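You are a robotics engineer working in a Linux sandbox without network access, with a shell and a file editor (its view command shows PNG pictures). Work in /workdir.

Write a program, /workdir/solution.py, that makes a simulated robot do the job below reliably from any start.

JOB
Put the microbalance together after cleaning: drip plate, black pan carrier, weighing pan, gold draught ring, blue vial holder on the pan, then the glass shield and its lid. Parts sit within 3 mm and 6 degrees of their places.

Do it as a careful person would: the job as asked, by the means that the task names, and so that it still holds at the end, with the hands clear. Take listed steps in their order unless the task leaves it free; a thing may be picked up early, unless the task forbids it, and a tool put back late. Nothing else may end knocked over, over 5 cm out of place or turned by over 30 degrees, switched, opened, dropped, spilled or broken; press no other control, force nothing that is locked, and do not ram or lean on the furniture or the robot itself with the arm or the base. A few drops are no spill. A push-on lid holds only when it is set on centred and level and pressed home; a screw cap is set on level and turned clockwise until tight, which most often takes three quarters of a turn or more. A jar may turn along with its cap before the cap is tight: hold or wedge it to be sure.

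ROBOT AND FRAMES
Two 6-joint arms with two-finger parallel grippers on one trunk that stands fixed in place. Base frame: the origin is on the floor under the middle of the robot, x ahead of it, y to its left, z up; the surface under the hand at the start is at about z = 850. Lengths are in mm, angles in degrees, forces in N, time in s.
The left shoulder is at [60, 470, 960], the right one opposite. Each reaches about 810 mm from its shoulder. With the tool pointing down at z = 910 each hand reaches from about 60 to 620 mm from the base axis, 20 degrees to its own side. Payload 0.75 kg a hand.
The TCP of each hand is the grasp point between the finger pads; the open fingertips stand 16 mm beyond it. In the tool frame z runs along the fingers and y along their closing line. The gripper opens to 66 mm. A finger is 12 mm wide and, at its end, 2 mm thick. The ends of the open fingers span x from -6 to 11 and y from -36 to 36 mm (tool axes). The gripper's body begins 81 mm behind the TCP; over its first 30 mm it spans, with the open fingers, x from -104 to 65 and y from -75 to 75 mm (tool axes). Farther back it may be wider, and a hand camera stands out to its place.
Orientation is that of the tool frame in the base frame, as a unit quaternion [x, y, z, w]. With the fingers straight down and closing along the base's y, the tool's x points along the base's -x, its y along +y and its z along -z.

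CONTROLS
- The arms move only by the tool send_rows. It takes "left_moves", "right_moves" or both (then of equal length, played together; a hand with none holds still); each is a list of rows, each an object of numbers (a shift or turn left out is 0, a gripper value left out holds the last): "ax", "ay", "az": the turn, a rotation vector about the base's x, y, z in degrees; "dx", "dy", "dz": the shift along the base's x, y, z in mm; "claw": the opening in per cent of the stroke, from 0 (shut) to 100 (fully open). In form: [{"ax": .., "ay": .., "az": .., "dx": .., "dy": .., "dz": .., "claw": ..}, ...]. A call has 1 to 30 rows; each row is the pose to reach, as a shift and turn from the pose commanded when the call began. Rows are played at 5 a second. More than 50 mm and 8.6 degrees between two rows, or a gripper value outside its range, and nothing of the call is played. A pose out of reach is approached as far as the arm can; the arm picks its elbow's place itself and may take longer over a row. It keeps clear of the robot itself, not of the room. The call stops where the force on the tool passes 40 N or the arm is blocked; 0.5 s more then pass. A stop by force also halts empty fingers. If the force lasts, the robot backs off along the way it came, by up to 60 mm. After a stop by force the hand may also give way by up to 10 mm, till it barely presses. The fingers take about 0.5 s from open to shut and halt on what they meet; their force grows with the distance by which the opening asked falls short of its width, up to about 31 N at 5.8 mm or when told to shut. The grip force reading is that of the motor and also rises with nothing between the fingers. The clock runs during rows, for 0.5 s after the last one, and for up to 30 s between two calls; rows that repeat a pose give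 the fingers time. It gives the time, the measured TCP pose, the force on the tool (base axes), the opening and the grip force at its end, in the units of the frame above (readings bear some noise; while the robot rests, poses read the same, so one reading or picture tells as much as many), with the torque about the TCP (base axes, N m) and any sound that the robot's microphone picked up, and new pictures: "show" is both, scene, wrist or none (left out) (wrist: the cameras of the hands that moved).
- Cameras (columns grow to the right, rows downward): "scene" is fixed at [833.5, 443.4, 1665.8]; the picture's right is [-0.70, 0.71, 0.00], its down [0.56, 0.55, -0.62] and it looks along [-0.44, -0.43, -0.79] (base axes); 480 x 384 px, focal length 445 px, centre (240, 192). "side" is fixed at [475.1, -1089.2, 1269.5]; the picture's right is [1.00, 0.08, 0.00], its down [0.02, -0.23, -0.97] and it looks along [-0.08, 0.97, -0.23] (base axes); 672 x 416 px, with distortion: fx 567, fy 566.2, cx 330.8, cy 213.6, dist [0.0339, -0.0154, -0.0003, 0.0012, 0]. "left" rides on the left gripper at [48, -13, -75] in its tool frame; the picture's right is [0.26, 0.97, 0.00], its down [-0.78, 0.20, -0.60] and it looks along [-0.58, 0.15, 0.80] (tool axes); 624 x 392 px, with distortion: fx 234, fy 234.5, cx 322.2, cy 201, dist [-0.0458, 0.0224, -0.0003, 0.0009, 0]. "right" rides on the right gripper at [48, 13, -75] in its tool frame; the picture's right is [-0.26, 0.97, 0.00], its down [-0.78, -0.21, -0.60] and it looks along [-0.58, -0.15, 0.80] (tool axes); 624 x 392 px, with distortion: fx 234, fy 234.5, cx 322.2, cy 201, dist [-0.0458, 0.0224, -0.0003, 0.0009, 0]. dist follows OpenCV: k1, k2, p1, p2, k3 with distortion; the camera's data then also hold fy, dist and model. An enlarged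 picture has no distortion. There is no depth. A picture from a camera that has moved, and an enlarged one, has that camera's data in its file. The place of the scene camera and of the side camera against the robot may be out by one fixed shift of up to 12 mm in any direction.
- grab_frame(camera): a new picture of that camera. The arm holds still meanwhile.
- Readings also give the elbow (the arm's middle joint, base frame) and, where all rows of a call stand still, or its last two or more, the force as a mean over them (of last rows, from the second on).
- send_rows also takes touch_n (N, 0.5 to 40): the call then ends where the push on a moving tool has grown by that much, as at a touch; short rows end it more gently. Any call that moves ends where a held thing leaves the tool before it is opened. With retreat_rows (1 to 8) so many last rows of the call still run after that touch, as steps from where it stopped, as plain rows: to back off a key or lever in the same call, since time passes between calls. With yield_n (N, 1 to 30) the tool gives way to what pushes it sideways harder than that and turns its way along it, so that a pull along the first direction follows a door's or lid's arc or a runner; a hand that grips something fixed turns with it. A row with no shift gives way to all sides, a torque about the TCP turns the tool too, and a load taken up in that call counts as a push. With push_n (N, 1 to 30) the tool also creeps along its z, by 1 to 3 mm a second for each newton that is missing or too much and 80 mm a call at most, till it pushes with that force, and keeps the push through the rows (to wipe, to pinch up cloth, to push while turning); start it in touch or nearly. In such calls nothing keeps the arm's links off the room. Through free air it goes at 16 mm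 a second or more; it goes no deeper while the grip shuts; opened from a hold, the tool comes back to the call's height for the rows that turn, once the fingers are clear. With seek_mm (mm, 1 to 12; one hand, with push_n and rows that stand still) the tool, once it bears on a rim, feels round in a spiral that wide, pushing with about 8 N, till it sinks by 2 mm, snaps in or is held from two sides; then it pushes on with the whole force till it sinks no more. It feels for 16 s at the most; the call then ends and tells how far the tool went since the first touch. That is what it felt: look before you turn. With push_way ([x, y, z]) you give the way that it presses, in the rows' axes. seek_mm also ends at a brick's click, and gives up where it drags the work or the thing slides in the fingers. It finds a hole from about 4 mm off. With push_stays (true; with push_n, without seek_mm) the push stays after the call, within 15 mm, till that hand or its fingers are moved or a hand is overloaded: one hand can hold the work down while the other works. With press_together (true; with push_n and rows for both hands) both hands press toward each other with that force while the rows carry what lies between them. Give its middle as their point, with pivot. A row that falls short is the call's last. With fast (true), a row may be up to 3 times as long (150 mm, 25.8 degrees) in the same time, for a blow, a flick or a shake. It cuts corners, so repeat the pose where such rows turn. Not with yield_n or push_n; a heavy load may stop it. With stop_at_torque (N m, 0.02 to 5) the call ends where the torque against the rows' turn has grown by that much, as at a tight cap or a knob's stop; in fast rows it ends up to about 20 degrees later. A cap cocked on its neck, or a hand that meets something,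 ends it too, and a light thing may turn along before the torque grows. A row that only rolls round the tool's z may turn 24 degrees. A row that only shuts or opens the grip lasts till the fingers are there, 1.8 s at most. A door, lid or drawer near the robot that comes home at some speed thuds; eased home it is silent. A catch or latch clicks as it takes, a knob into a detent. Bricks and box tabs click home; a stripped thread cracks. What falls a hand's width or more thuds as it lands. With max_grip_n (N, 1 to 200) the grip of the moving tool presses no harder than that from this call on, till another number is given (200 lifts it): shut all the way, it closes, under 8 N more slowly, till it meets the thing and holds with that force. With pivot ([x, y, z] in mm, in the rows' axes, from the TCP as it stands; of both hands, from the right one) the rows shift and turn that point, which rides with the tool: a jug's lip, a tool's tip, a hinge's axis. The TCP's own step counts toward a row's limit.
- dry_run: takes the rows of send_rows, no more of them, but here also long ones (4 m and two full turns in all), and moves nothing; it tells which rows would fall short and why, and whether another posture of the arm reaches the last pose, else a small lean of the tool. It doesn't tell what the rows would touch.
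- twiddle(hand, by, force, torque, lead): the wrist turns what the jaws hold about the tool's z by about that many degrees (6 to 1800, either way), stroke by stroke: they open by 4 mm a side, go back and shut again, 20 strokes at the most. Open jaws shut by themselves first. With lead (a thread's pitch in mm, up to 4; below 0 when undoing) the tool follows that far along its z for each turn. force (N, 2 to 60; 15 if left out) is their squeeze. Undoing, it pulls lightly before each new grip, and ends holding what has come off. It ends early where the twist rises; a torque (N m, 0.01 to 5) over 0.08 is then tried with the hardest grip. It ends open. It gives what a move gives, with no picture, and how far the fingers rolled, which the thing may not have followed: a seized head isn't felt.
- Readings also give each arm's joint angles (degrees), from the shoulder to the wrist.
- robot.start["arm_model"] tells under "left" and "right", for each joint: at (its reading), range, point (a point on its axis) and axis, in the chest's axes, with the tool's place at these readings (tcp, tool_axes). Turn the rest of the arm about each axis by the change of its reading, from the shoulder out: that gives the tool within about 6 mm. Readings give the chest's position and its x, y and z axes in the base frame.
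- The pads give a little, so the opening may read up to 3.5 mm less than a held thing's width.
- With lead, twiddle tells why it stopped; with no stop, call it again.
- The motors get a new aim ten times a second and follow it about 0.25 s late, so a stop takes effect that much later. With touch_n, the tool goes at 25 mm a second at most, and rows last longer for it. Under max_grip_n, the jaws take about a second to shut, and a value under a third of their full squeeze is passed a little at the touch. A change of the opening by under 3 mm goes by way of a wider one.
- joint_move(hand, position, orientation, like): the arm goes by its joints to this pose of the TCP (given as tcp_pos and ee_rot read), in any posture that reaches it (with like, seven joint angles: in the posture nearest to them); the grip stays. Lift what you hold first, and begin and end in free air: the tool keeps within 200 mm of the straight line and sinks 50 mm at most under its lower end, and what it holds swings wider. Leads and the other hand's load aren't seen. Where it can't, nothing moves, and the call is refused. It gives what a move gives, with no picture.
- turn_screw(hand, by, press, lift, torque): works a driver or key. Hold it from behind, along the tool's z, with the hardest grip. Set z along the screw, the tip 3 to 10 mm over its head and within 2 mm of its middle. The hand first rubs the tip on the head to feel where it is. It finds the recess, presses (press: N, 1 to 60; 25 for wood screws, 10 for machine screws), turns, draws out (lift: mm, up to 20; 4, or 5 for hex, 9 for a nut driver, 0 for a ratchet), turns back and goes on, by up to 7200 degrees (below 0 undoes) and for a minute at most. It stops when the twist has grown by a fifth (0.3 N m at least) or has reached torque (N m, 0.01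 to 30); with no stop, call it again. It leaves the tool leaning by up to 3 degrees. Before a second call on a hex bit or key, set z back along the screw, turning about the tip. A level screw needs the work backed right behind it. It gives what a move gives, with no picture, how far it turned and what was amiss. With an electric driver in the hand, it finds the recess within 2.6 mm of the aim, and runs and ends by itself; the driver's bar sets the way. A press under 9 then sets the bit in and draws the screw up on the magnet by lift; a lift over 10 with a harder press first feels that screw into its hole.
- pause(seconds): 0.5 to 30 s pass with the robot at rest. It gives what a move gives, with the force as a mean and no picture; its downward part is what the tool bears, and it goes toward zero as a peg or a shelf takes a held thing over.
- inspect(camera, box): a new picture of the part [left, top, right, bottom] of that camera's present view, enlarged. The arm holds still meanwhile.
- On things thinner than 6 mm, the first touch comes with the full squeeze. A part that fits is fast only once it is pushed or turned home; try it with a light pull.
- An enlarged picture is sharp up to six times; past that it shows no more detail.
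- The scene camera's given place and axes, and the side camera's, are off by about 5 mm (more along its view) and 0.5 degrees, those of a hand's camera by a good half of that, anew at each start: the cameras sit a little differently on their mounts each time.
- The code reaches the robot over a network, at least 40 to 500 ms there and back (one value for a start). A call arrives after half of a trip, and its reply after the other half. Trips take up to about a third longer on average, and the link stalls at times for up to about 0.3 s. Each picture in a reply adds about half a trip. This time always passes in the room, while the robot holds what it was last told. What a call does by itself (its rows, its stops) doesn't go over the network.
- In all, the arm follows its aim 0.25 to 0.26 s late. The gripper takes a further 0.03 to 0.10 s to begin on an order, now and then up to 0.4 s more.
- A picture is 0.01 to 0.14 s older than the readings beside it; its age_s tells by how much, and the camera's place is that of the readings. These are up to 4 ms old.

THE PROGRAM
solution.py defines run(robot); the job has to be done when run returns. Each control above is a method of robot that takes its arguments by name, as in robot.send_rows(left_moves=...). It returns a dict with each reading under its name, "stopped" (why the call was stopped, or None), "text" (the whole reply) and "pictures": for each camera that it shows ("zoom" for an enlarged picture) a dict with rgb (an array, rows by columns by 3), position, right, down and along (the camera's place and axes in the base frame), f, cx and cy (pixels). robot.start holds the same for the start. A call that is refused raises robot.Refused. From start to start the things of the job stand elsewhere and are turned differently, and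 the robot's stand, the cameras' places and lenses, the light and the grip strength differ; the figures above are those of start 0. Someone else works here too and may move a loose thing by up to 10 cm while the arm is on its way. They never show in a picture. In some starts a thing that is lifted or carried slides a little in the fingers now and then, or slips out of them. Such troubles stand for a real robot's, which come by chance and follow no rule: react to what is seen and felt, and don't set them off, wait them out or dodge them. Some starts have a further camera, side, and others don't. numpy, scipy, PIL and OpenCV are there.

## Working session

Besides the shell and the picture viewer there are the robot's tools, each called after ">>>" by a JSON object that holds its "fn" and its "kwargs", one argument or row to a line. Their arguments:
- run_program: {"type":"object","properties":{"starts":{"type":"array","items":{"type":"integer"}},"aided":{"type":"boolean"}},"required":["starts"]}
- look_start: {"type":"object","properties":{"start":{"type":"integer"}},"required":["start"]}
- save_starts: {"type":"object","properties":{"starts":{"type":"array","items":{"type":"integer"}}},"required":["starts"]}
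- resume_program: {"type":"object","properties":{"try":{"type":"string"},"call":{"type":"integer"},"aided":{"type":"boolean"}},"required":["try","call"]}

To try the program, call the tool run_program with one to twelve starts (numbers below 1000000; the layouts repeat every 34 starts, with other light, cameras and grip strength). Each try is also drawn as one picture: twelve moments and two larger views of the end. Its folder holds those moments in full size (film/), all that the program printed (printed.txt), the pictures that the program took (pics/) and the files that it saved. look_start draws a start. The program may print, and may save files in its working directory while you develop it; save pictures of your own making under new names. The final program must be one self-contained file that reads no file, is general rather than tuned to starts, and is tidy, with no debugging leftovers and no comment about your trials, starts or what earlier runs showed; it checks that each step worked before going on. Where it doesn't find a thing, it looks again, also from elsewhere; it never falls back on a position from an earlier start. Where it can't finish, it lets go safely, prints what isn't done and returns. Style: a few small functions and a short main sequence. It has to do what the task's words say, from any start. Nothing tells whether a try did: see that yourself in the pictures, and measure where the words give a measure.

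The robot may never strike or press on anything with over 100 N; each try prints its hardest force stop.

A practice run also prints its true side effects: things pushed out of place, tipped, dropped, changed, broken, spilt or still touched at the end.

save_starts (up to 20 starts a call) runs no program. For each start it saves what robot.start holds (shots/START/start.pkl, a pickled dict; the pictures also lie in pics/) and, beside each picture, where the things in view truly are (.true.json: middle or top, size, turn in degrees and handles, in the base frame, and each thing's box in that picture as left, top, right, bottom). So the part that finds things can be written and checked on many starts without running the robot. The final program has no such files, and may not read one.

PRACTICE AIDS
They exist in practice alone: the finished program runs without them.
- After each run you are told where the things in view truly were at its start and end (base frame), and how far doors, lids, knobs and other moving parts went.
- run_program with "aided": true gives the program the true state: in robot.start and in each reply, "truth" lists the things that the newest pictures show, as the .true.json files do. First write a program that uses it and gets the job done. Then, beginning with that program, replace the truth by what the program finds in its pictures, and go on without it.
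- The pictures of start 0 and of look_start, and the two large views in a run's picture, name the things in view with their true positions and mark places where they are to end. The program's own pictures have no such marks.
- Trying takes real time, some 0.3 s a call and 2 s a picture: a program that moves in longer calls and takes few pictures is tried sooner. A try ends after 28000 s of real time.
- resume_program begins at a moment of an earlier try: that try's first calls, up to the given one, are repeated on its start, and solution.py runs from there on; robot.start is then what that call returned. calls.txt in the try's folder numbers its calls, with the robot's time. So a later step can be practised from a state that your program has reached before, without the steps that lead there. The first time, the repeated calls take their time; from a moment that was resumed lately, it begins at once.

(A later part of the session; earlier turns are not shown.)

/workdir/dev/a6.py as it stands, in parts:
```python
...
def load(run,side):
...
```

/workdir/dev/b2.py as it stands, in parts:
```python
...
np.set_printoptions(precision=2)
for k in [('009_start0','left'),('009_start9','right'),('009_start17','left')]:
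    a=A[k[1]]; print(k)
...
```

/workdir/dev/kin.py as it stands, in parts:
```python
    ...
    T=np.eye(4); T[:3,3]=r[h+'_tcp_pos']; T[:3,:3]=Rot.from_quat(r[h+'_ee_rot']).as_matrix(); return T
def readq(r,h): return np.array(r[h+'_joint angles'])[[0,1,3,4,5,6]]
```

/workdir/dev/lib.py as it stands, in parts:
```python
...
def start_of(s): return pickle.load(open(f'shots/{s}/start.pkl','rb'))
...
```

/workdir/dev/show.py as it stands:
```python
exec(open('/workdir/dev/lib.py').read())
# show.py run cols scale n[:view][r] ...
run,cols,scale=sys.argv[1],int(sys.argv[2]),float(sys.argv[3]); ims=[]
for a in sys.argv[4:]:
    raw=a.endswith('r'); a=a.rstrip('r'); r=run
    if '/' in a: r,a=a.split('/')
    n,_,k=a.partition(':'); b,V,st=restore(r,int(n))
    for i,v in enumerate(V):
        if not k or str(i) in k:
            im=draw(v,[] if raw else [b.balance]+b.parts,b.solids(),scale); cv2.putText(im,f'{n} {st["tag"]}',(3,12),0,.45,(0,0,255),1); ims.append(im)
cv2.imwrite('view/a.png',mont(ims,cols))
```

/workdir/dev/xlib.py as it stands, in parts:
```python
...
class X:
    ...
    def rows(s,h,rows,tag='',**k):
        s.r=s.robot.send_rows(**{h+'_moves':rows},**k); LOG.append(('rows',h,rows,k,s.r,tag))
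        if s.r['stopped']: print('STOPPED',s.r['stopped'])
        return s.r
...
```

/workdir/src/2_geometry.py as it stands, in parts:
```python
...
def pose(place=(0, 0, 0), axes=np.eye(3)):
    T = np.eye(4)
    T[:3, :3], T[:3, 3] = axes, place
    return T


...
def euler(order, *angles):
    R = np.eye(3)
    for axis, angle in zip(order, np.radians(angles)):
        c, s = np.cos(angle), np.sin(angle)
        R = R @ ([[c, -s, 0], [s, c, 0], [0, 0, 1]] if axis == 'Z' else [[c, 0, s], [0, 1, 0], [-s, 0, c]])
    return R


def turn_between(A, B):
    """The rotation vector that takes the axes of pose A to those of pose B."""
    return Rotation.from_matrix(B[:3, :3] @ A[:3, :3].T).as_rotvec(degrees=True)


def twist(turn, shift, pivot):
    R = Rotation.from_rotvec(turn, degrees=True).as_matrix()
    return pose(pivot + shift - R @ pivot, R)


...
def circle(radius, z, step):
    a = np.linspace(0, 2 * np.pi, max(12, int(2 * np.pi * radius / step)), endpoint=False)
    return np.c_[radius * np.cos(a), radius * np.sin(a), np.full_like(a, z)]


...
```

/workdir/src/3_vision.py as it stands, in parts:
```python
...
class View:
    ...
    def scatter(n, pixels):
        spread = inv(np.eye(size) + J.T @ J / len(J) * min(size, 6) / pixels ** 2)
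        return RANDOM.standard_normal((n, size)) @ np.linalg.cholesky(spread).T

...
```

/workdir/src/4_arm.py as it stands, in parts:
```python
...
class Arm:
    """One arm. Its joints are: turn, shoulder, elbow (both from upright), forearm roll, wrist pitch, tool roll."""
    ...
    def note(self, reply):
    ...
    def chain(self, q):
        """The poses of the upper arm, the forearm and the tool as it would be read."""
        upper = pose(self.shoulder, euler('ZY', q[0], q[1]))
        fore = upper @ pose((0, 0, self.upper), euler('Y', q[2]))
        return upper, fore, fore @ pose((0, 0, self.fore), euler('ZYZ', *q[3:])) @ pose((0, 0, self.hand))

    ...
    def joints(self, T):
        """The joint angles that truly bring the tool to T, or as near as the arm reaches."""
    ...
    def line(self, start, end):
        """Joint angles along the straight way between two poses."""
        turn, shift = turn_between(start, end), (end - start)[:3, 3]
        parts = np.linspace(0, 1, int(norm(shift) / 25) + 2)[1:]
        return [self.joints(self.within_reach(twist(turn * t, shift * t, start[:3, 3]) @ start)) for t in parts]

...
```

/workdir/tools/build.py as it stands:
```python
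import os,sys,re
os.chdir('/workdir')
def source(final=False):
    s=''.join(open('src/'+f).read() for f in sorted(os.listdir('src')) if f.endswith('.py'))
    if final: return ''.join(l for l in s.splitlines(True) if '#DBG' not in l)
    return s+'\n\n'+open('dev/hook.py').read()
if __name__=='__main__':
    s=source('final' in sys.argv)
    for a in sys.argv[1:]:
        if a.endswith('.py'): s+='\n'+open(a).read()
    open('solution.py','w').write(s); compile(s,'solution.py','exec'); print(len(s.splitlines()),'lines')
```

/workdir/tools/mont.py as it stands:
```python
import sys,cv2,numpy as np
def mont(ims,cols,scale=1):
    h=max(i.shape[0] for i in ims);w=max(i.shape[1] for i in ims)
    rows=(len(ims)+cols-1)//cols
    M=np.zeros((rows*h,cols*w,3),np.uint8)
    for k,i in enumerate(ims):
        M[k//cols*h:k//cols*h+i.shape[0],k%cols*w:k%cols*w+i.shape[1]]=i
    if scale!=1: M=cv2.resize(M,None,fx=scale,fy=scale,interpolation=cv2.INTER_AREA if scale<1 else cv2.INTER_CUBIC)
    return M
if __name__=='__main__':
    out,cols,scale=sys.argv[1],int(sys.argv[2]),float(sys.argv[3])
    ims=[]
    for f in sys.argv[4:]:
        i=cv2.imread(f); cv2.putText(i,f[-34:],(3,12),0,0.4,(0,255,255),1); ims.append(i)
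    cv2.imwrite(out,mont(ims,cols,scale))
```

```bash
cd /workdir && cat > dev/rows.py <<'EOF'
import pickle,sys,numpy as np
np.set_printoptions(suppress=True,precision=1,linewidth=200)
R=pickle.load(open(f'/workdir/runs/{sys.argv[1]}/rows.pkl','rb')); a,b=int(sys.argv[2]),int(sys.argv[3])
for n,kw,r in R:
    if a<=n<=b:
        k=[k for k in kw if 'moves' in k][0]; s=k.split('_')[0]
        print(n,s[0],len(kw[k]),np.array(list(kw[k][-1].values())),'t',r['time_s'],r[s+'_tcp_pos'],'F',r[s+'_wrist_force'],'w',r[s+'_gripper_width'],r[s+'_grip_force'],(r['stopped'] or '')[:30])
EOF
python dev/rows.py 009_start9 185 189; python dev/rows.py 009_start9 207 211; python - <<'EOF'
import pickle,numpy as np
np.set_printoptions(suppress=True,precision=1,linewidth=200)
R=pickle.load(open('/workdir/runs/009_start9/rows.pkl','rb'))
for n,kw,r in R:
    if n==210: print(np.array([list(x.values()) for x in kw['right_moves']])[:14])
EOF
for s in 0 3 17 21 26 15; do echo start $s; n=$(grep 'grip glass' runs/009_start$s/trace.txt | head -1 | sed 's/\[\([0-9]*\)\].*/\1/'); python dev/rows.py 009_start$s $n $((n+2)); done
```

```text
185 r 4 [ -0.1  -1.4 -19.5  -0.5  -0.1   0. ] t 309.9 [258.5, 146.2, 961.1] F [1.3, 5.1, 3.6] w 18.5 0.0 
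186 r 2 [ 2.3 -0.7 -6.1  0.   0.  -0.2] t 311.1 [258.9, 146.3, 955.7] F [1.4, 4.6, 3.8] w 18.5 0.0 
187 r 2 [0.] t 312.5 [259.3, 146.2, 955.5] F [-0.6, -2.7, 3.6] w 3.0 33.3 
188 r 4 [-0.   1.9 24.2  0.5  0.1 -0. ] t 314.2 [259.3, 146.6, 971.1] F [-4.2, -13.5, -2.8] w 0.0 22.7 
207 r 2 [ 0.1  0.2 -2.5 -0.  -0.  -0. ] t 342.9 [262.5, 143.9, 955.1] F [1.5, 7.2, 4.4] w 18.5 0.1 
208 r 2 [0.] t 344.0 [262.8, 143.0, 955.2] F [-2.5, -10.6, 0.5] w 2.8 32.7 
209 r 4 [ 0.6  1.8 24.2  0.4 -0.1 -0. ] t 345.7 [262.7, 144.6, 978.3] F [-6.1, -17.2, -6.0] w 2.8 32.9 
210 r 21 [ 181.9 -127.2   95.3    0.3   -0.8  -19.8] t 349.2 [377.6, 28.1, 1134.6] F [1.1, 2.5, 4.2] w 0.0 25.4 stopped in row 11 (right hand)
[[   0.     0.     0.     0.     0.     0. ]
 [  -0.2   -0.7   23.7    2.    -0.7    0.2]
 [  18.9  -14.5   44.4    2.    -0.8   -1.8]
 [  37.   -29.5   64.9    2.    -1.    -3.8]
 [  54.1  -45.8   85.1    2.    -1.1   -5.8]
 [  69.9  -63.3  105.     2.    -1.2   -7.8]
 [  84.4  -81.9  124.6    2.    -1.3   -9.8]
 [  97.6 -101.5  143.8    2.    -1.4  -11.8]
 [ 109.4 -122.   162.6    2.    -1.4  -13.8]
 [ 119.7 -143.3  180.9    2.    -1.5  -15.8]
 [ 128.5 -165.2  198.8    2.    -1.6  -17.8]
 [ 135.8 -187.8  216.3    2.    -1.7  -19.8]
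 [ 140.6 -181.4  192.3   -0.3   -0.5  -19.7]
 [ 148.1 -171.6  175.3   -0.3   -0.5  -19.7]]
start 0
273 l 2 [0.] t 497.0 [400.1, 192.9, 959.8] F [-0.1, -1.0, 7.7] w 3.0 31.2 
274 l 8 [ 2.2 -2.3 23.9 -0.3 -0.3 -0.1] t 499.6 [399.4, 191.7, 977.1] F [-6.2, 5.4, -3.8] w 3.0 30.4 
275 l 16 [ 135.6 -129.5   98.2   -0.6   -0.9  -18.8] t 504.1 [538.7, 60.2, 1074.6] F [-1.0, 0.7, 0.4] w 3.0 31.2 
start 3
187 l 2 [0.] t 260.2 [338.2, 431.3, 956.1] F [-0.9, 2.5, 7.1] w 2.8 32.5 
188 l 6 [ 3.1 -0.4 23.7 -0.1 -0.5  0. ] t 262.2 [337.8, 430.7, 975.2] F [-6.2, 1.7, -5.0] w 2.5 33.1 
189 l 20 [ 170.4 -201.5   90.3   -0.2   -0.2  -15.8] t 267.2 [513.8, 229.6, 1064.5] F [-1.0, 0.2, -0.6] w 2.8 32.8 
start 17
279 l 2 [0.] t 488.2 [393.2, 266.8, 951.1] F [-0.5, 0.0, 6.0] w 3.0 26.4 
280 l 7 [ 2.4 -2.2 23.7 -0.3 -0.3  0. ] t 490.5 [392.2, 266.2, 970.4] F [-3.2, 2.9, -0.5] w 3.0 25.7 
281 l 17 [ 155.8 -200.1   94.9   -0.2   -0.6  -25.7] t 495.2 [550.2, 64.0, 1061.3] F [1.9, -2.1, 3.6] w 3.0 26.2 
start 21
282 l 2 [0.] t 442.7 [413.7, 297.0, 948.7] F [0.0, -0.1, 4.7] w 2.7 33.2 
283 l 7 [ 3.1 -0.8 23.6 -0.1 -0.4 -0. ] t 444.9 [414.0, 295.8, 966.0] F [-4.6, 1.6, -2.3] w 2.7 33.0 
284 l 17 [ 183.4 -159.5   97.4   -0.1   -0.9   27.5] t 449.2 [600.6, 136.8, 1057.6] F [-8.0, 5.9, -3.5] w 2.7 32.6 
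start 26
211 l 2 [0.] t 284.7 [320.5, 226.6, 952.2] F [-0.5, -1.6, 8.4] w 2.8 33.2 
212 l 7 [ 2.  -2.6 23.8 -0.4 -0.3 -0.1] t 286.7 [319.9, 227.1, 969.8] F [-5.3, 5.3, -4.2] w 2.8 33.1 
213 l 17 [ 167.6 -201.3   96.7   -0.5   -0.2  -21.3] t 296.4 [491.4, 23.4, 1066.0] F [2.6, -3.8, 2.8] w 2.8 32.9 
start 15
284 l 2 [0.] t 506.5 [455.2, 133.2, 950.0] F [0.0, -2.8, 7.6] w 3.6 33.5 
285 l 8 [ 1.9 -2.1 23.8 -0.3 -0.3  0.1] t 509.0 [454.2, 133.1, 966.9] F [-0.4, -0.1, 0.4] w 3.6 33.3 
286 l 16 [  88.6 -158.2   98.2   -0.2   -0.   -36.8] t 518.9 [542.9, -29.6, 1061.1] F [1.7, -3.1, 2.8] w 2.8 33.1 
```

```bash
cd /workdir && python dev/show.py 009_start9 3 1.0 33r 34r 38r 37r
```

```text
(no output)
```

View /workdir/view/a.png

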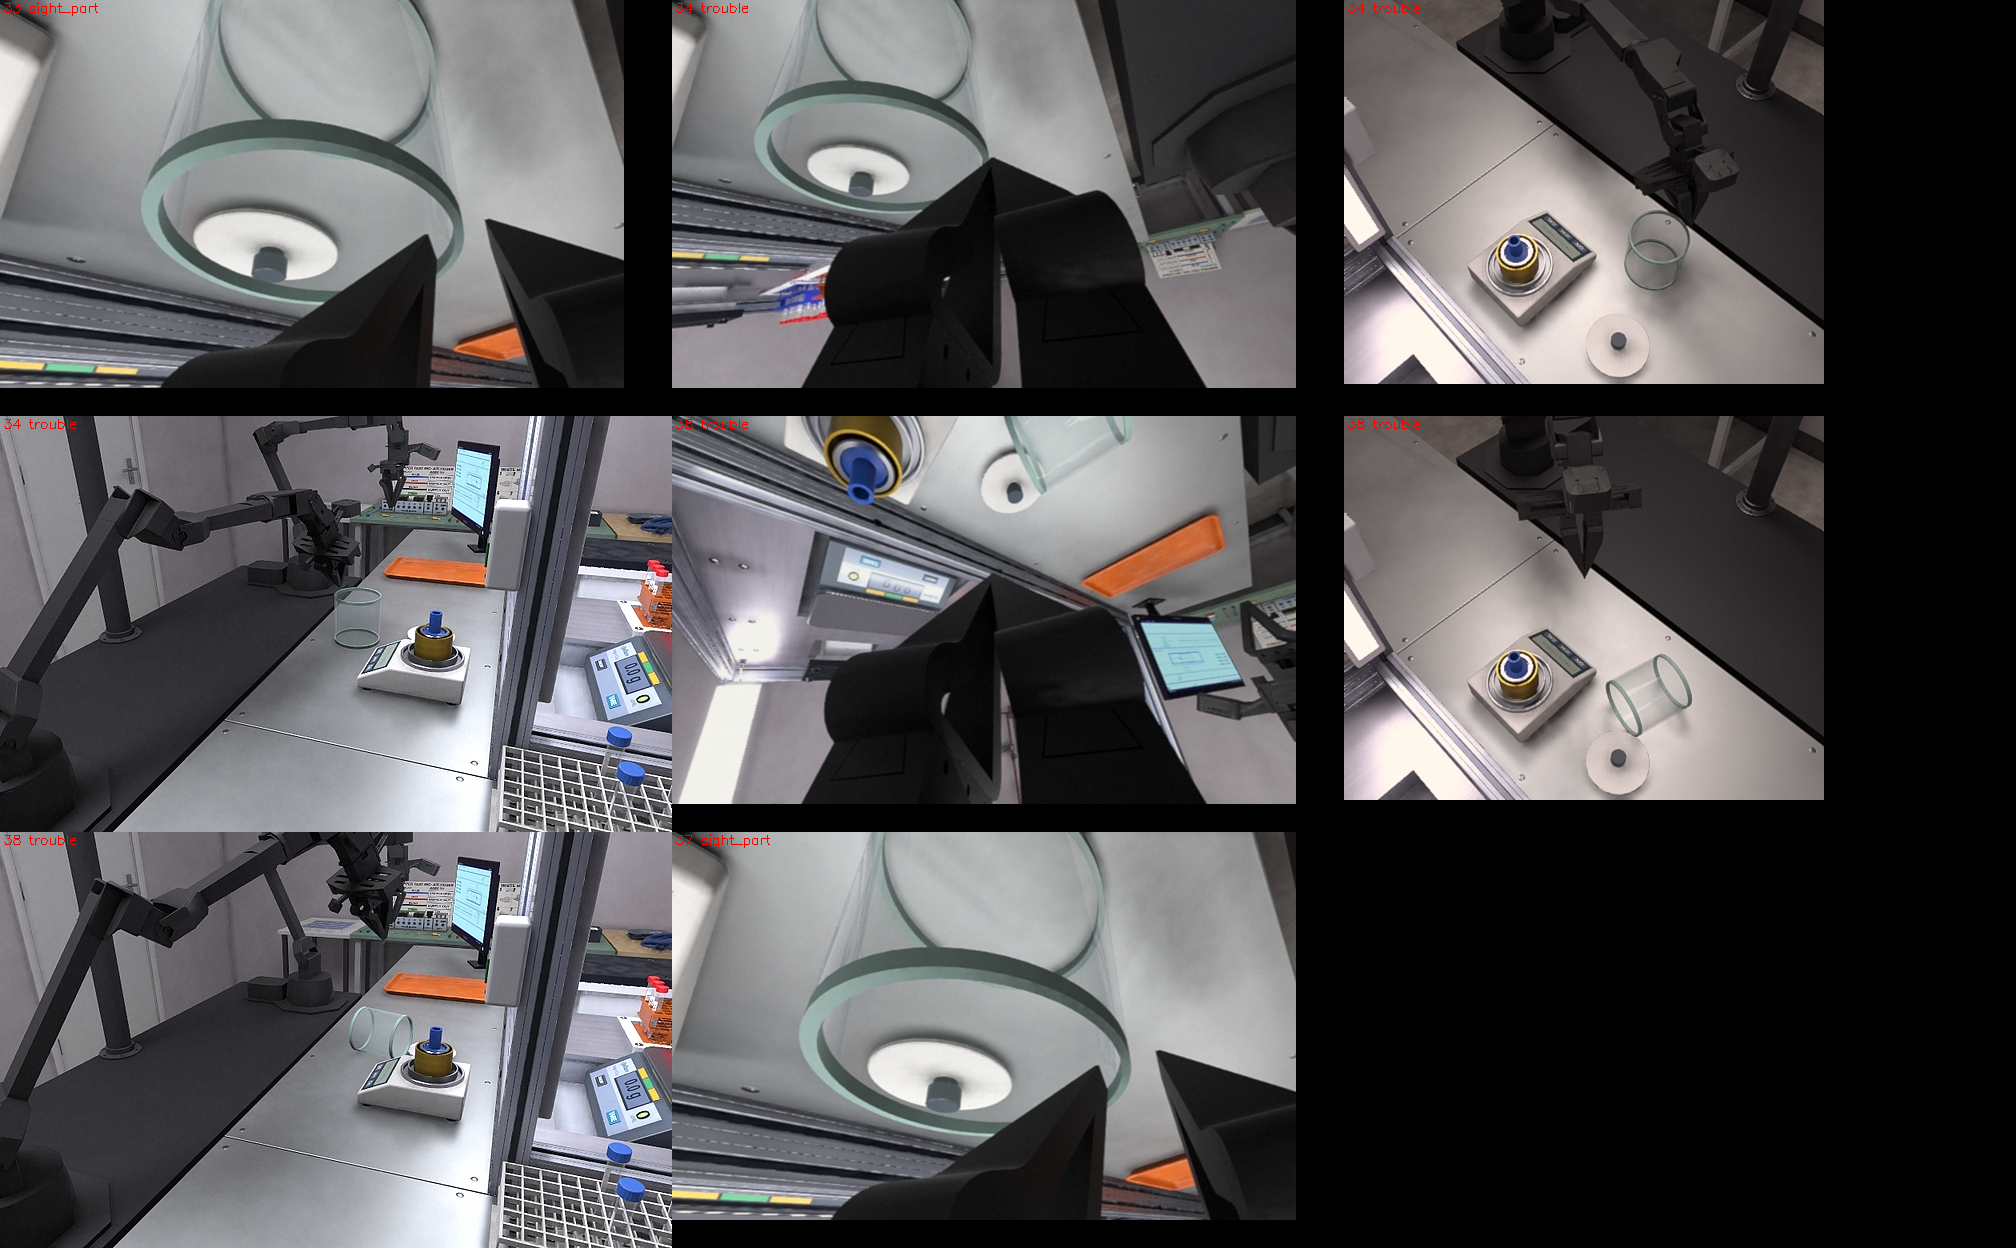

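```bash
cd /workdir && grep -v '  shift\|    left' runs/009_start15/trace.txt | cut -c1-300 | grep -n '' | sed -n '5,200p' | grep -v 'travel\|sight_part.*:0\.[5-9]' | cut -d: -f2- | sed -n '1,200p' | grep -i 'ring\|shield\|TROUBLE\|MOVED\|STOP\|BLOCK' | cut -c1-290
```

```text
[13] TROUBLE the drip plate is not where it was 12.8
[16] look3 trouble plate:0.19/392,0.30/109,0.63/159 bias [-0.6  5.1  4.9] [ 1.6 -1.1 -2. ]
[26] look4 after trouble plate:0.53/261,0.56/215,0.00/0,0.59/326,0.62/433,0.00/0
[103] MOVED weighing pan [386.0, -142.0, 857.0] [376.0, -124.0, 858.0] 0
[104] TROUBLE the weighing pan is not where it was 62.1
[107] look18 trouble pan:0.06/288,0.00/28,0.10/73 bias [ 0.2 12.5 -8.5] [ 0.9 -4.  -2.8]
[117] look19 after trouble pan:0.62/138,0.62/163,0.00/0,0.60/170,0.53/227,0.00/0
[153] plan draught ring left cost 7.1 7.1 to [583.1 -10.  904.5] tilt 45 [-64.7  30.2  98.5  64.9  33.6 -96.7] [-43.   58.8  36.5   3.9  39.6  -6.6]
[164] grip draught ring 61.7 [-0.1 -0.2 32.8]
[165] STOPPED stopped in row 8 (left hand): the held thing left the tool; the commanded pose is now the measured one
[165] TROUBLE a move was stopped: stopped in row 8 (left hand): the held thing left the tool; the commanded pose is now the measured one 0.0
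[168] look28 trouble ring:0.14/91,0.24/55,0.18/61 bias [-2.6 -5.4 -0.4] [-0.  -1.2  0.6] part [-217.7   74.8   19.5] lean 0.4 pad [-0.   0.  32.8] tilt 45.0 roll 0.0 TRUE [-216.1   74.2    0. ] 0
[177] TRUTH {'name': 'draught ring', 'centre': [367.0, 64.0, 873.0], 'size': [63.0, 63.0, 46.0], 'yaw': 164.0, 'tilt': 0, 'foot_top_z': [850.0, 896.0]}
[177] look29 after trouble ring:0.52/154,0.49/181,0.47/191,0.61/167,0.62/218,0.62/269
[177] plan draught ring right cost 8.0 8.0 to [583.1 -10.  904.5] tilt 45 [ 51.3  51.2  60.9  39.8  41.6 -60.7] [39.7 60.4 33.   2.9 45.6 -0.4]
[180] MOVED draught ring [367.0, 64.0, 873.0] [348.0, 108.0, 873.0] 0
[181] look30 sight_part ring:0.16/478 bias [ 5.4 10.7 -2.8] [ 3.5 -6.1 -1. ]
[181] TROUBLE the draught ring is not where it was 66.0
[184] look31 trouble ring:0.17/363,0.01/7,0.10/53 bias [ 5.4 10.7 -2.8] [ 3.5 -6.1 -1. ]
[194] TRUTH {'name': 'draught ring', 'centre': [349.0, 109.0, 873.0], 'size': [63.0, 63.0, 46.0], 'yaw': 148.0, 'tilt': 0, 'foot_top_z': [850.0, 896.0]}
[194] look32 after trouble ring:0.48/107,0.49/176,0.48/202,0.60/159,0.60/211,0.62/259
[194] plan draught ring left cost 7.9 7.9 to [583.1 -10.  904.5] tilt 45 [-38.4  24.4 108.1 -68.   30.6  98.1] [-42.   60.1  33.9  -0.6  42.1   0.3]
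[203] grip draught ring 61.8 [ 1.2  0.  31.5]
[208] look35 sight_load ring:0.68/552,0.63/421,0.72/327 balance:0.58/116,0.69/535,0.63/546 bias [-0.5 -3.1  2. ] [-0.5  0.1  1.3] part [  3.6   2.5 106.1] lean 2.9 pad [ 0.7 -0.1 32. ] tilt 45.5 roll -0.4 TRUE [  3.5   2.1 106. ] 3
[222] look36 sight_load ring:0.72/622,0.67/392,0.73/385 balance:0.56/364,0.70/525,0.64/587 bias [ 0.  -3.9  2.3] [-0.4  0.   1.3] part [-1.4 -0.1 63.3] lean 0.6 pad [ 0.7 -0.  32. ] tilt 45.6 roll -0.3 TRUE [-1.2  0.  64. ] 1
[241] look37 sight_load ring:0.64/476,0.68/385,0.75/277 balance:0.57/419,0.66/547,0.59/589 bias [ 0.2 -4.2  2.6] [-0.3  0.1  1.1] part [ 0.1 -1.  54.7] lean 0.8 pad [ 1.1 -0.  32.3] tilt 45.4 roll -0.0 TRUE [-0.  -1.3 55. ] 1
[244] look38 released ring:0.70/524 bias [-0.3 -3.   2.9] [-0.2  0.3  0.9]
[244] result draught ring [ 0.6 -1.1 -0.4] 0.2
[275] plan glass shield left cost 9.9 9.9 to [583.1 -10.  902. ] tilt 50 [-53.2  27.4  92.4  62.4  39.8 -92.7] [-47.   54.5  36.1   5.9  39.4  -9.7]
[284] MOVED glass shield [467.0, 174.0, 900.0] [462.0, 173.0, 901.0] 1
[284] grip glass shield 3.6 [ -4.2 -47.4  92.5]
[289] look47 sight_load shield:0.68/492,0.65/599,0.72/606 balance:0.31/6,0.66/415,0.64/348 bias [ 1.4 -2.7  2. ] [-0.4  0.   1.2] part [ -5.2   4.6 101.7] lean 2.5 pad [  1.2 -46.3  95.2] tilt 45.6 roll 1.2 TRUE [ -5.3   4.9 101. ] 2
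[303] look48 sight_load shield:0.70/447,0.66/694,0.81/715 balance:0.48/76,0.71/489,0.65/436 bias [ 1.1 -2.9  2.3] [-1.  -0.   0.7] part [-6.   7.5 71.7] lean 1.4 pad [  1.1 -46.2  95.2] tilt 45.0 roll 0.7 TRUE [-5.8  7.8 72. ] 1
[319] look49 sight_load shield:0.62/414,0.70/655,0.78/745 balance:0.50/50,0.68/437,0.64/426 bias [ 0.8 -3.   2.4] [-1.  -0.   0.5] part [ 0.1  0.5 58.4] lean 2.7 pad [  0.8 -46.2  95.4] tilt 43.2 roll 0.8 TRUE [ 0.4  0.1 58.1] 3
[319] BLOCKED [0.1 0.5 6.4]
[323] look50 sight_load shield:0.58/468,0.64/636,0.78/727 balance:0.44/83,0.69/434,0.65/433 bias [ 0.3 -2.9  1.5] [-1.  -0.2  1. ] part [-0.8  0.7 60.4] lean 8.4 pad [  0.4 -46.3  95.8] tilt 34.5 roll 2.4 TRUE [-1.2  0.6 60.5] 8
[338] look51 sight_load shield:0.12/515,0.09/446,0.06/652 balance:0.48/337,0.59/527,0.60/426 bias [ 0.4 -3.   1. ] [-1.9 -0.2  1. ] part [-33.8  35.6  66.3] lean 1.6 pad [  0.3 -46.2  96.6] tilt 37.0 roll 2.5 TRUE [-18.7  24.2  72. ] 21
[338] TROUBLE the glass shield cannot be made out in the hand 2.6
[341] look52 trouble shield:0.13/332,0.13/87,0.12/136 bias [ 0.4 -3.   1. ] [-1.9 -0.2  1. ] part [-33.8  35.6  66.3] lean 1.6 pad [  0.3 -46.2  96.6] tilt 37.0 roll 2.5 TRUE [-17.7  24.2  72. ] 20
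```

```bash
cd /workdir && cat dev/a6.py; python dev/a6.py 009_start0 left 73 86
```

```text
exec(open('/workdir/dev/lib.py').read())
np.set_printoptions(precision=2)
def load(run,side):
    s=int(run.split('start')[1]); st=start_of(s) if s<40 else None
    arm=Arm(types.SimpleNamespace(start=st),side); R=pickle.load(open(f'runs/{run}/rows.pkl','rb'))
    C=pose(arm.read.place,euler('Y',180)); out=[]
    for n,kw,r in R:
        rows=kw.get(side+'_moves')
        if not rows: continue
        Cs=[twist([w.get(k,0) for k in('ax','ay','az')],np.array([w.get(k,0) for k in('dx','dy','dz')]),C[:3,3])@C for w in rows]; C=Cs[-1]
        arm.note(r); out.append(dict(n=n,aims=np.array([arm.joints(c) for c in Cs]),q=arm.q.copy(),F=np.r_[r[side+'_wrist_force'],r[side+'_torque']],t=r['time_s'],T=arm.read.T,C=C))
    return arm,out
if __name__=='__main__':
    arm,D=load(sys.argv[1],sys.argv[2]); a,b=map(int,sys.argv[3:5])
    for p,d in zip(D,D[1:]):
        if a<=d['n']<=b: print(d['n'],len(d['aims']),'daim',(d['aims'][-1]-p['aims'][-1])[:5],'dq',(d['q']-p['q'])[:5],'lead',(d['aims'][-1]-d['q'])[:5],'F',d['F'][:3].round(0))
73 2 daim [0. 0. 0. 0. 0.] dq [ 0.07 -0.1   0.18 -0.11  0.04] lead [-10.74  -4.85  14.76  -0.67 -12.39] F [ 6. -1.  1.]
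74 28 daim [-50.91 101.44 -97.79  29.89 -48.91] dq [-57.77  79.67 -60.04  29.14 -65.21] lead [ -3.88  16.91 -23.     0.09   3.91] F [-8. 14.  2.]
76 13 daim [-0.61  2.22 -7.32 -3.18  2.82] dq [-1.05  1.07 -5.24 -2.36  1.66] lead [ -3.45  18.07 -25.08  -0.73   5.06] F [-7. 13.  1.]
78 10 daim [ 0.45 -3.54  9.08  3.16 -4.67] dq [ 0.31 -0.24  3.12  1.81 -2.09] lead [ -3.31  14.77 -19.12   0.61   2.48] F [ 3. -7.  1.]
79 13 daim [-0.22  0.68 -4.55 -2.41  3.07] dq [-0.16 -0.09 -3.39 -2.42  2.98] lead [ -3.36  15.54 -20.29   0.63   2.56] F [ 4. -7.  2.]
80 10 daim [ 0.26 -1.8   5.33  2.1  -2.79] dq [ 0.25 -0.57  3.86  0.99 -2.34] lead [ -3.35  14.32 -18.82   1.74   2.11] F [-4.  8. -0.]
81 4 daim [ -0.17   3.94 -10.7   -4.13   5.67] dq [-0.02  0.11 -3.96 -1.87  2.5 ] lead [ -3.5   18.15 -25.56  -0.52   5.28] F [-9. 16.  0.]
82 4 daim [-0.05 -2.51  7.81  3.09 -4.36] dq [-0.02  0.17  1.88  1.46 -1.76] lead [ -3.53  15.47 -19.64   1.12   2.68] F [-2.  4.  3.]
83 2 daim [-0.03 -0.19  1.25  0.82 -0.92] dq [-0.05  0.07  0.96  1.03 -0.61] lead [ -3.52  15.21 -19.35   0.91   2.37] F [ 3. -5.  3.]
84 3 daim [-0.04  1.99 -2.84 -0.06  0.19] dq [-0.01  0.83 -0.63 -0.51 -0.23] lead [ -3.54  16.37 -21.56   1.35   2.8 ] F [-6. 12.  3.]
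85 3 daim [ 0.24 -0.18  2.48  1.16 -1.48] dq [ 0.06  0.17  1.32  1.75 -1.57] lead [ -3.36  16.03 -20.41   0.76   2.89] F [ 2. -3.  3.]
86 2 daim [0. 0. 0. 0. 0.] dq [-0.06  0.08 -0.02  0.91  0.07] lead [ -3.29  15.94 -20.39  -0.15   2.83] F [0. 1. 5.]
```

```bash
cd /workdir && cat > dev/c1.py <<'EOF'
exec(open('/workdir/dev/lib.py').read())
import matplotlib; matplotlib.use('Agg'); import matplotlib.pyplot as plt
np.set_printoptions(precision=2)
def jac(arm,q):
    T=arm.chain(q)[2]; J=[]
    for i in range(6):
        d=np.zeros(6); d[i]=1e-3; U=arm.chain(q+d)[2]
        J.append(np.r_[(U-T)[:3,3]/1000/np.radians(1e-3),turn_between(T,U)/1e-3])
    return np.array(J).T
def load(run,side,off=(0,0,0)):
    s=int(run.split('start')[1]); st=start_of(s)
    arm=Arm(types.SimpleNamespace(start=st),side); R=pickle.load(open(f'runs/{run}/rows.pkl','rb'))
    C=pose(arm.read.place+off,euler('Y',180)); out=[]
    for n,kw,r in R:
        rows=kw.get(side+'_moves')
        if not rows: continue
        Cs=[twist([w.get(k,0) for k in('ax','ay','az')],np.array([w.get(k,0) for k in('dx','dy','dz')]),C[:3,3])@C for w in rows]; C=Cs[-1]
        arm.note(r)
        if r['stopped']: break
        F=np.r_[r[side+'_wrist_force'],r[side+'_torque']]
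        out.append(dict(n=n,aims=np.array([arm.joints(c) for c in Cs]),q=arm.q.copy(),F=F,tau=jac(arm,arm.q).T@F,t=r['time_s'],T=arm.read.T,C=C,Cs=Cs,ja=np.array(r[side+'_joint angles']),w=arm.opening,claw='claw' in rows[0]))
    return arm,out
if __name__=='__main__':
    fig,ax=plt.subplots(3,6,figsize=(20,10))
    for k,(run,side) in enumerate([('009_start3','left'),('009_start17','left'),('009_start26','left')]):
        arm,D=load(run,side)
        for j in range(6):
            ax[k,j].scatter([d['aims'][-1][j]-d['q'][j] for d in D],[-d['tau'][j] for d in D],c=[d['q'][2] for d in D],s=10); ax[k,j].grid()
    plt.tight_layout(); plt.savefig('view/a.png',dpi=80)
EOF
python dev/c1.py
```

```text
Traceback (most recent call last):
  File "/workdir/dev/c1.py", line 2, in <module>
    import matplotlib; matplotlib.use('Agg'); import matplotlib.pyplot as plt
    ^^^^^^^^^^^^^^^^^
ModuleNotFoundError: No module named 'matplotlib'
```

View /workdir/view/a.png

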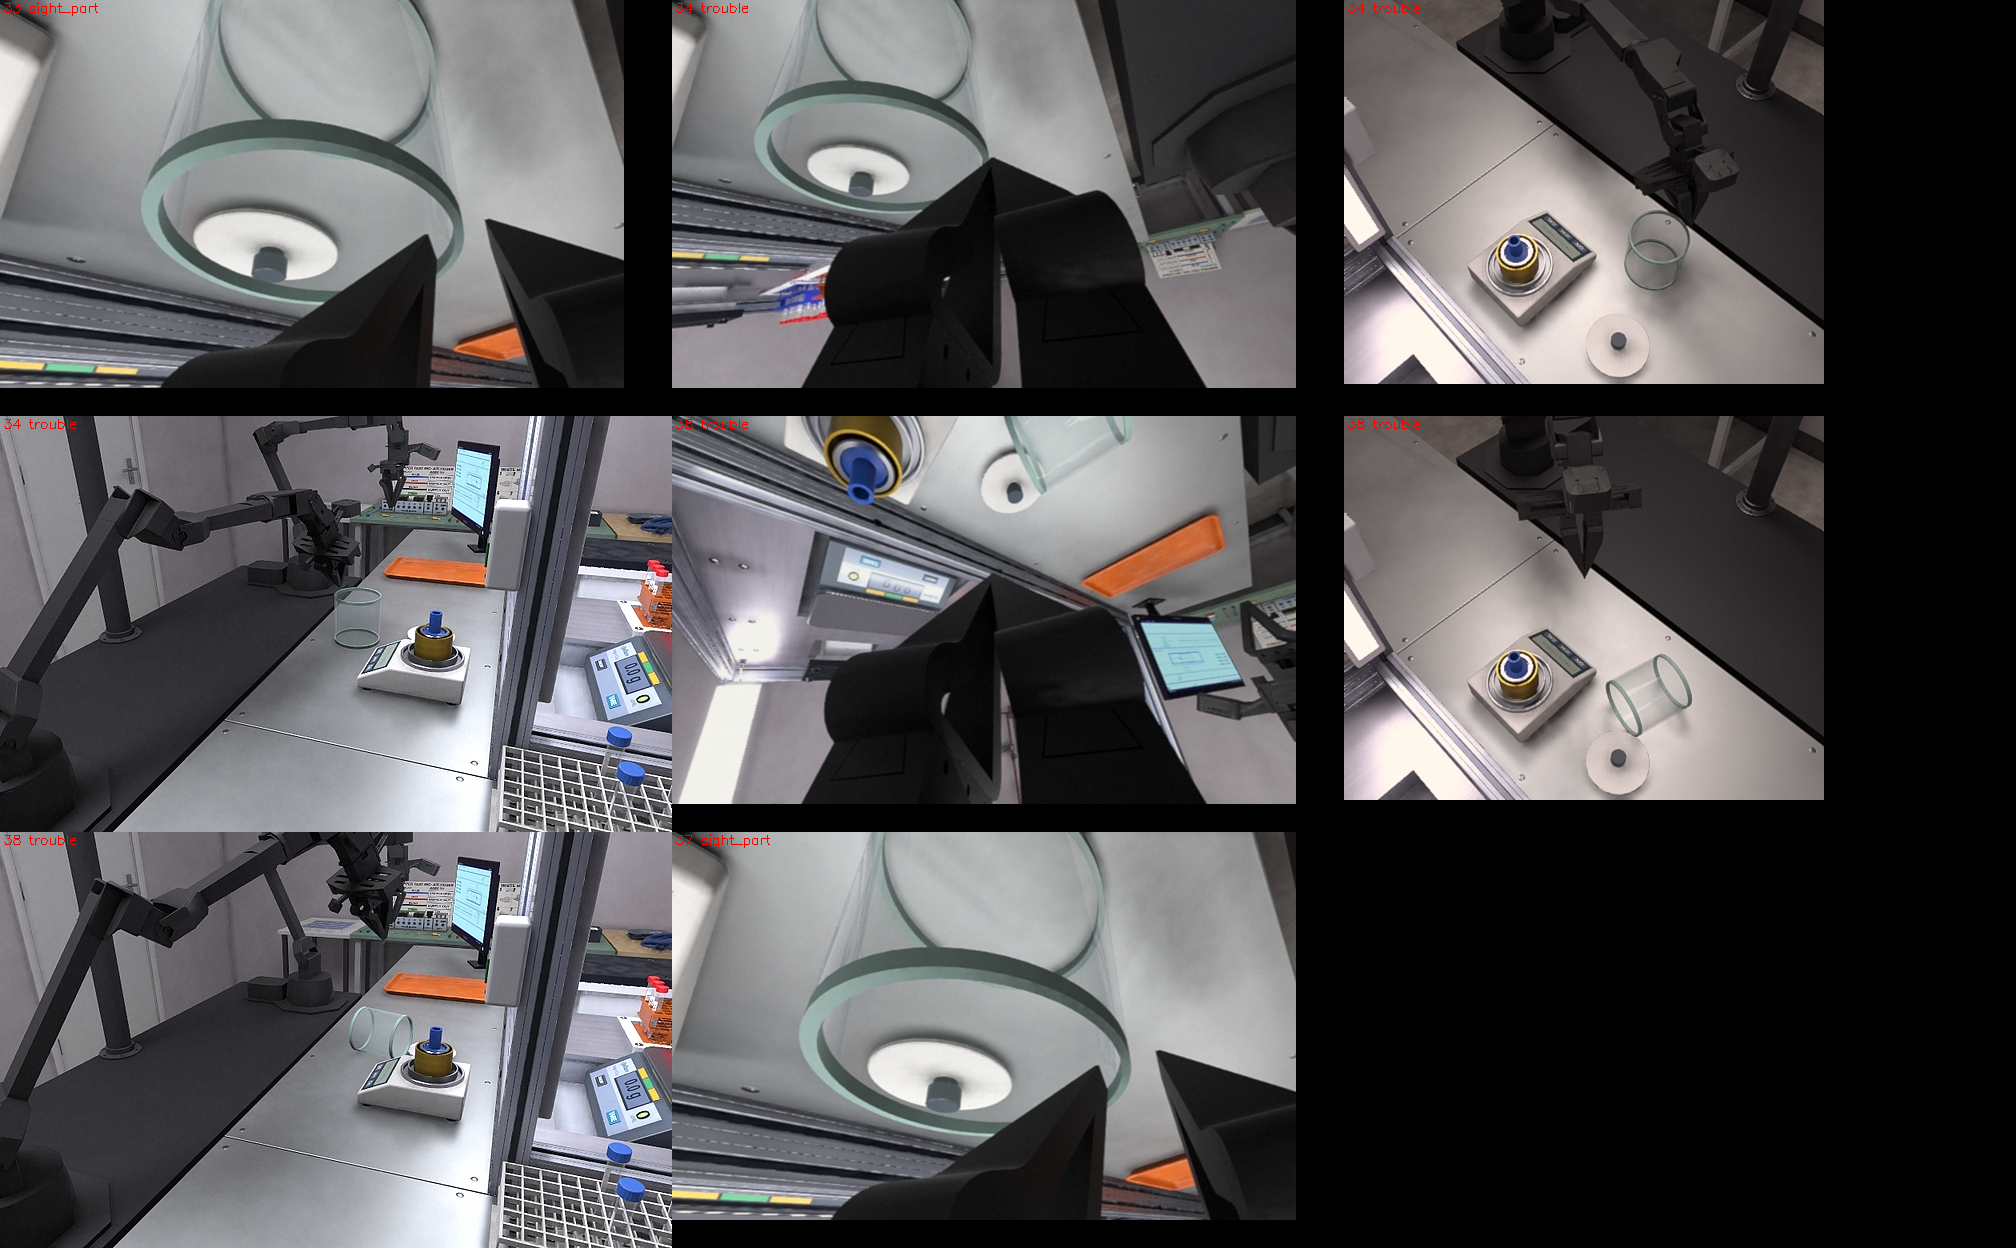

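```bash
cd /workdir && cat >> dev/lib.py <<'EOF'
def scat(x,y,c=None,title='',W=260,H=200,xl=None,yl=None):
    x,y=np.array(x,float),np.array(y,float); im=np.full((H,W,3),255,np.uint8)
    xl=xl or np.percentile(x,[1,99])+np.array([-1,1])*.05*np.ptp(x); yl=yl or np.percentile(y,[1,99])+np.array([-1,1])*.05*np.ptp(y)
    f=lambda a,b:(int(np.clip((a-xl[0])/(xl[1]-xl[0]+1e-9),-1,2)*W),int(H-np.clip((b-yl[0])/(yl[1]-yl[0]+1e-9),-1,2)*H))
    cv2.line(im,f(0,yl[0]),f(0,yl[1]),(200,200,200)); cv2.line(im,f(xl[0],0),f(xl[1],0),(200,200,200))
    c=np.zeros(len(x)) if c is None else np.array(c,float); col=cv2.applyColorMap(np.uint8((c-c.min())/(np.ptp(c)+1e-9)*255),cv2.COLORMAP_JET)[:,0]
    for a,b,k in zip(x,y,col): cv2.circle(im,f(a,b),2,k.tolist(),-1)
    cv2.putText(im,'%s x[%.2f %.2f] y[%.2f %.2f]'%(title,*xl,*yl),(2,10),0,.35,(0,0,0)); cv2.rectangle(im,(0,0),(W-1,H-1),(0,0,0)); return im
EOF
python - <<'EOF'
s=open('/workdir/dev/c1.py').read()
s=s.replace("import matplotlib; matplotlib.use('Agg'); import matplotlib.pyplot as plt\n","")
s=s[:s.index("    fig,ax")]+'''    ims=[]
    for k,(run,side) in enumerate([('009_start3','left'),('009_start17','left'),('009_start26','left')]):
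        arm,D=load(run,side)
        for j in range(6): ims.append(scat([d['aims'][-1][j]-d['q'][j] for d in D],[-d['tau'][j] for d in D],[d['q'][2] for d in D],f'j{j}'))
    cv2.imwrite('view/a.png',mont(ims,6))
'''
open('/workdir/dev/c1.py','w').write(s)
EOF
python dev/c1.py
```

```text
(no output)
```

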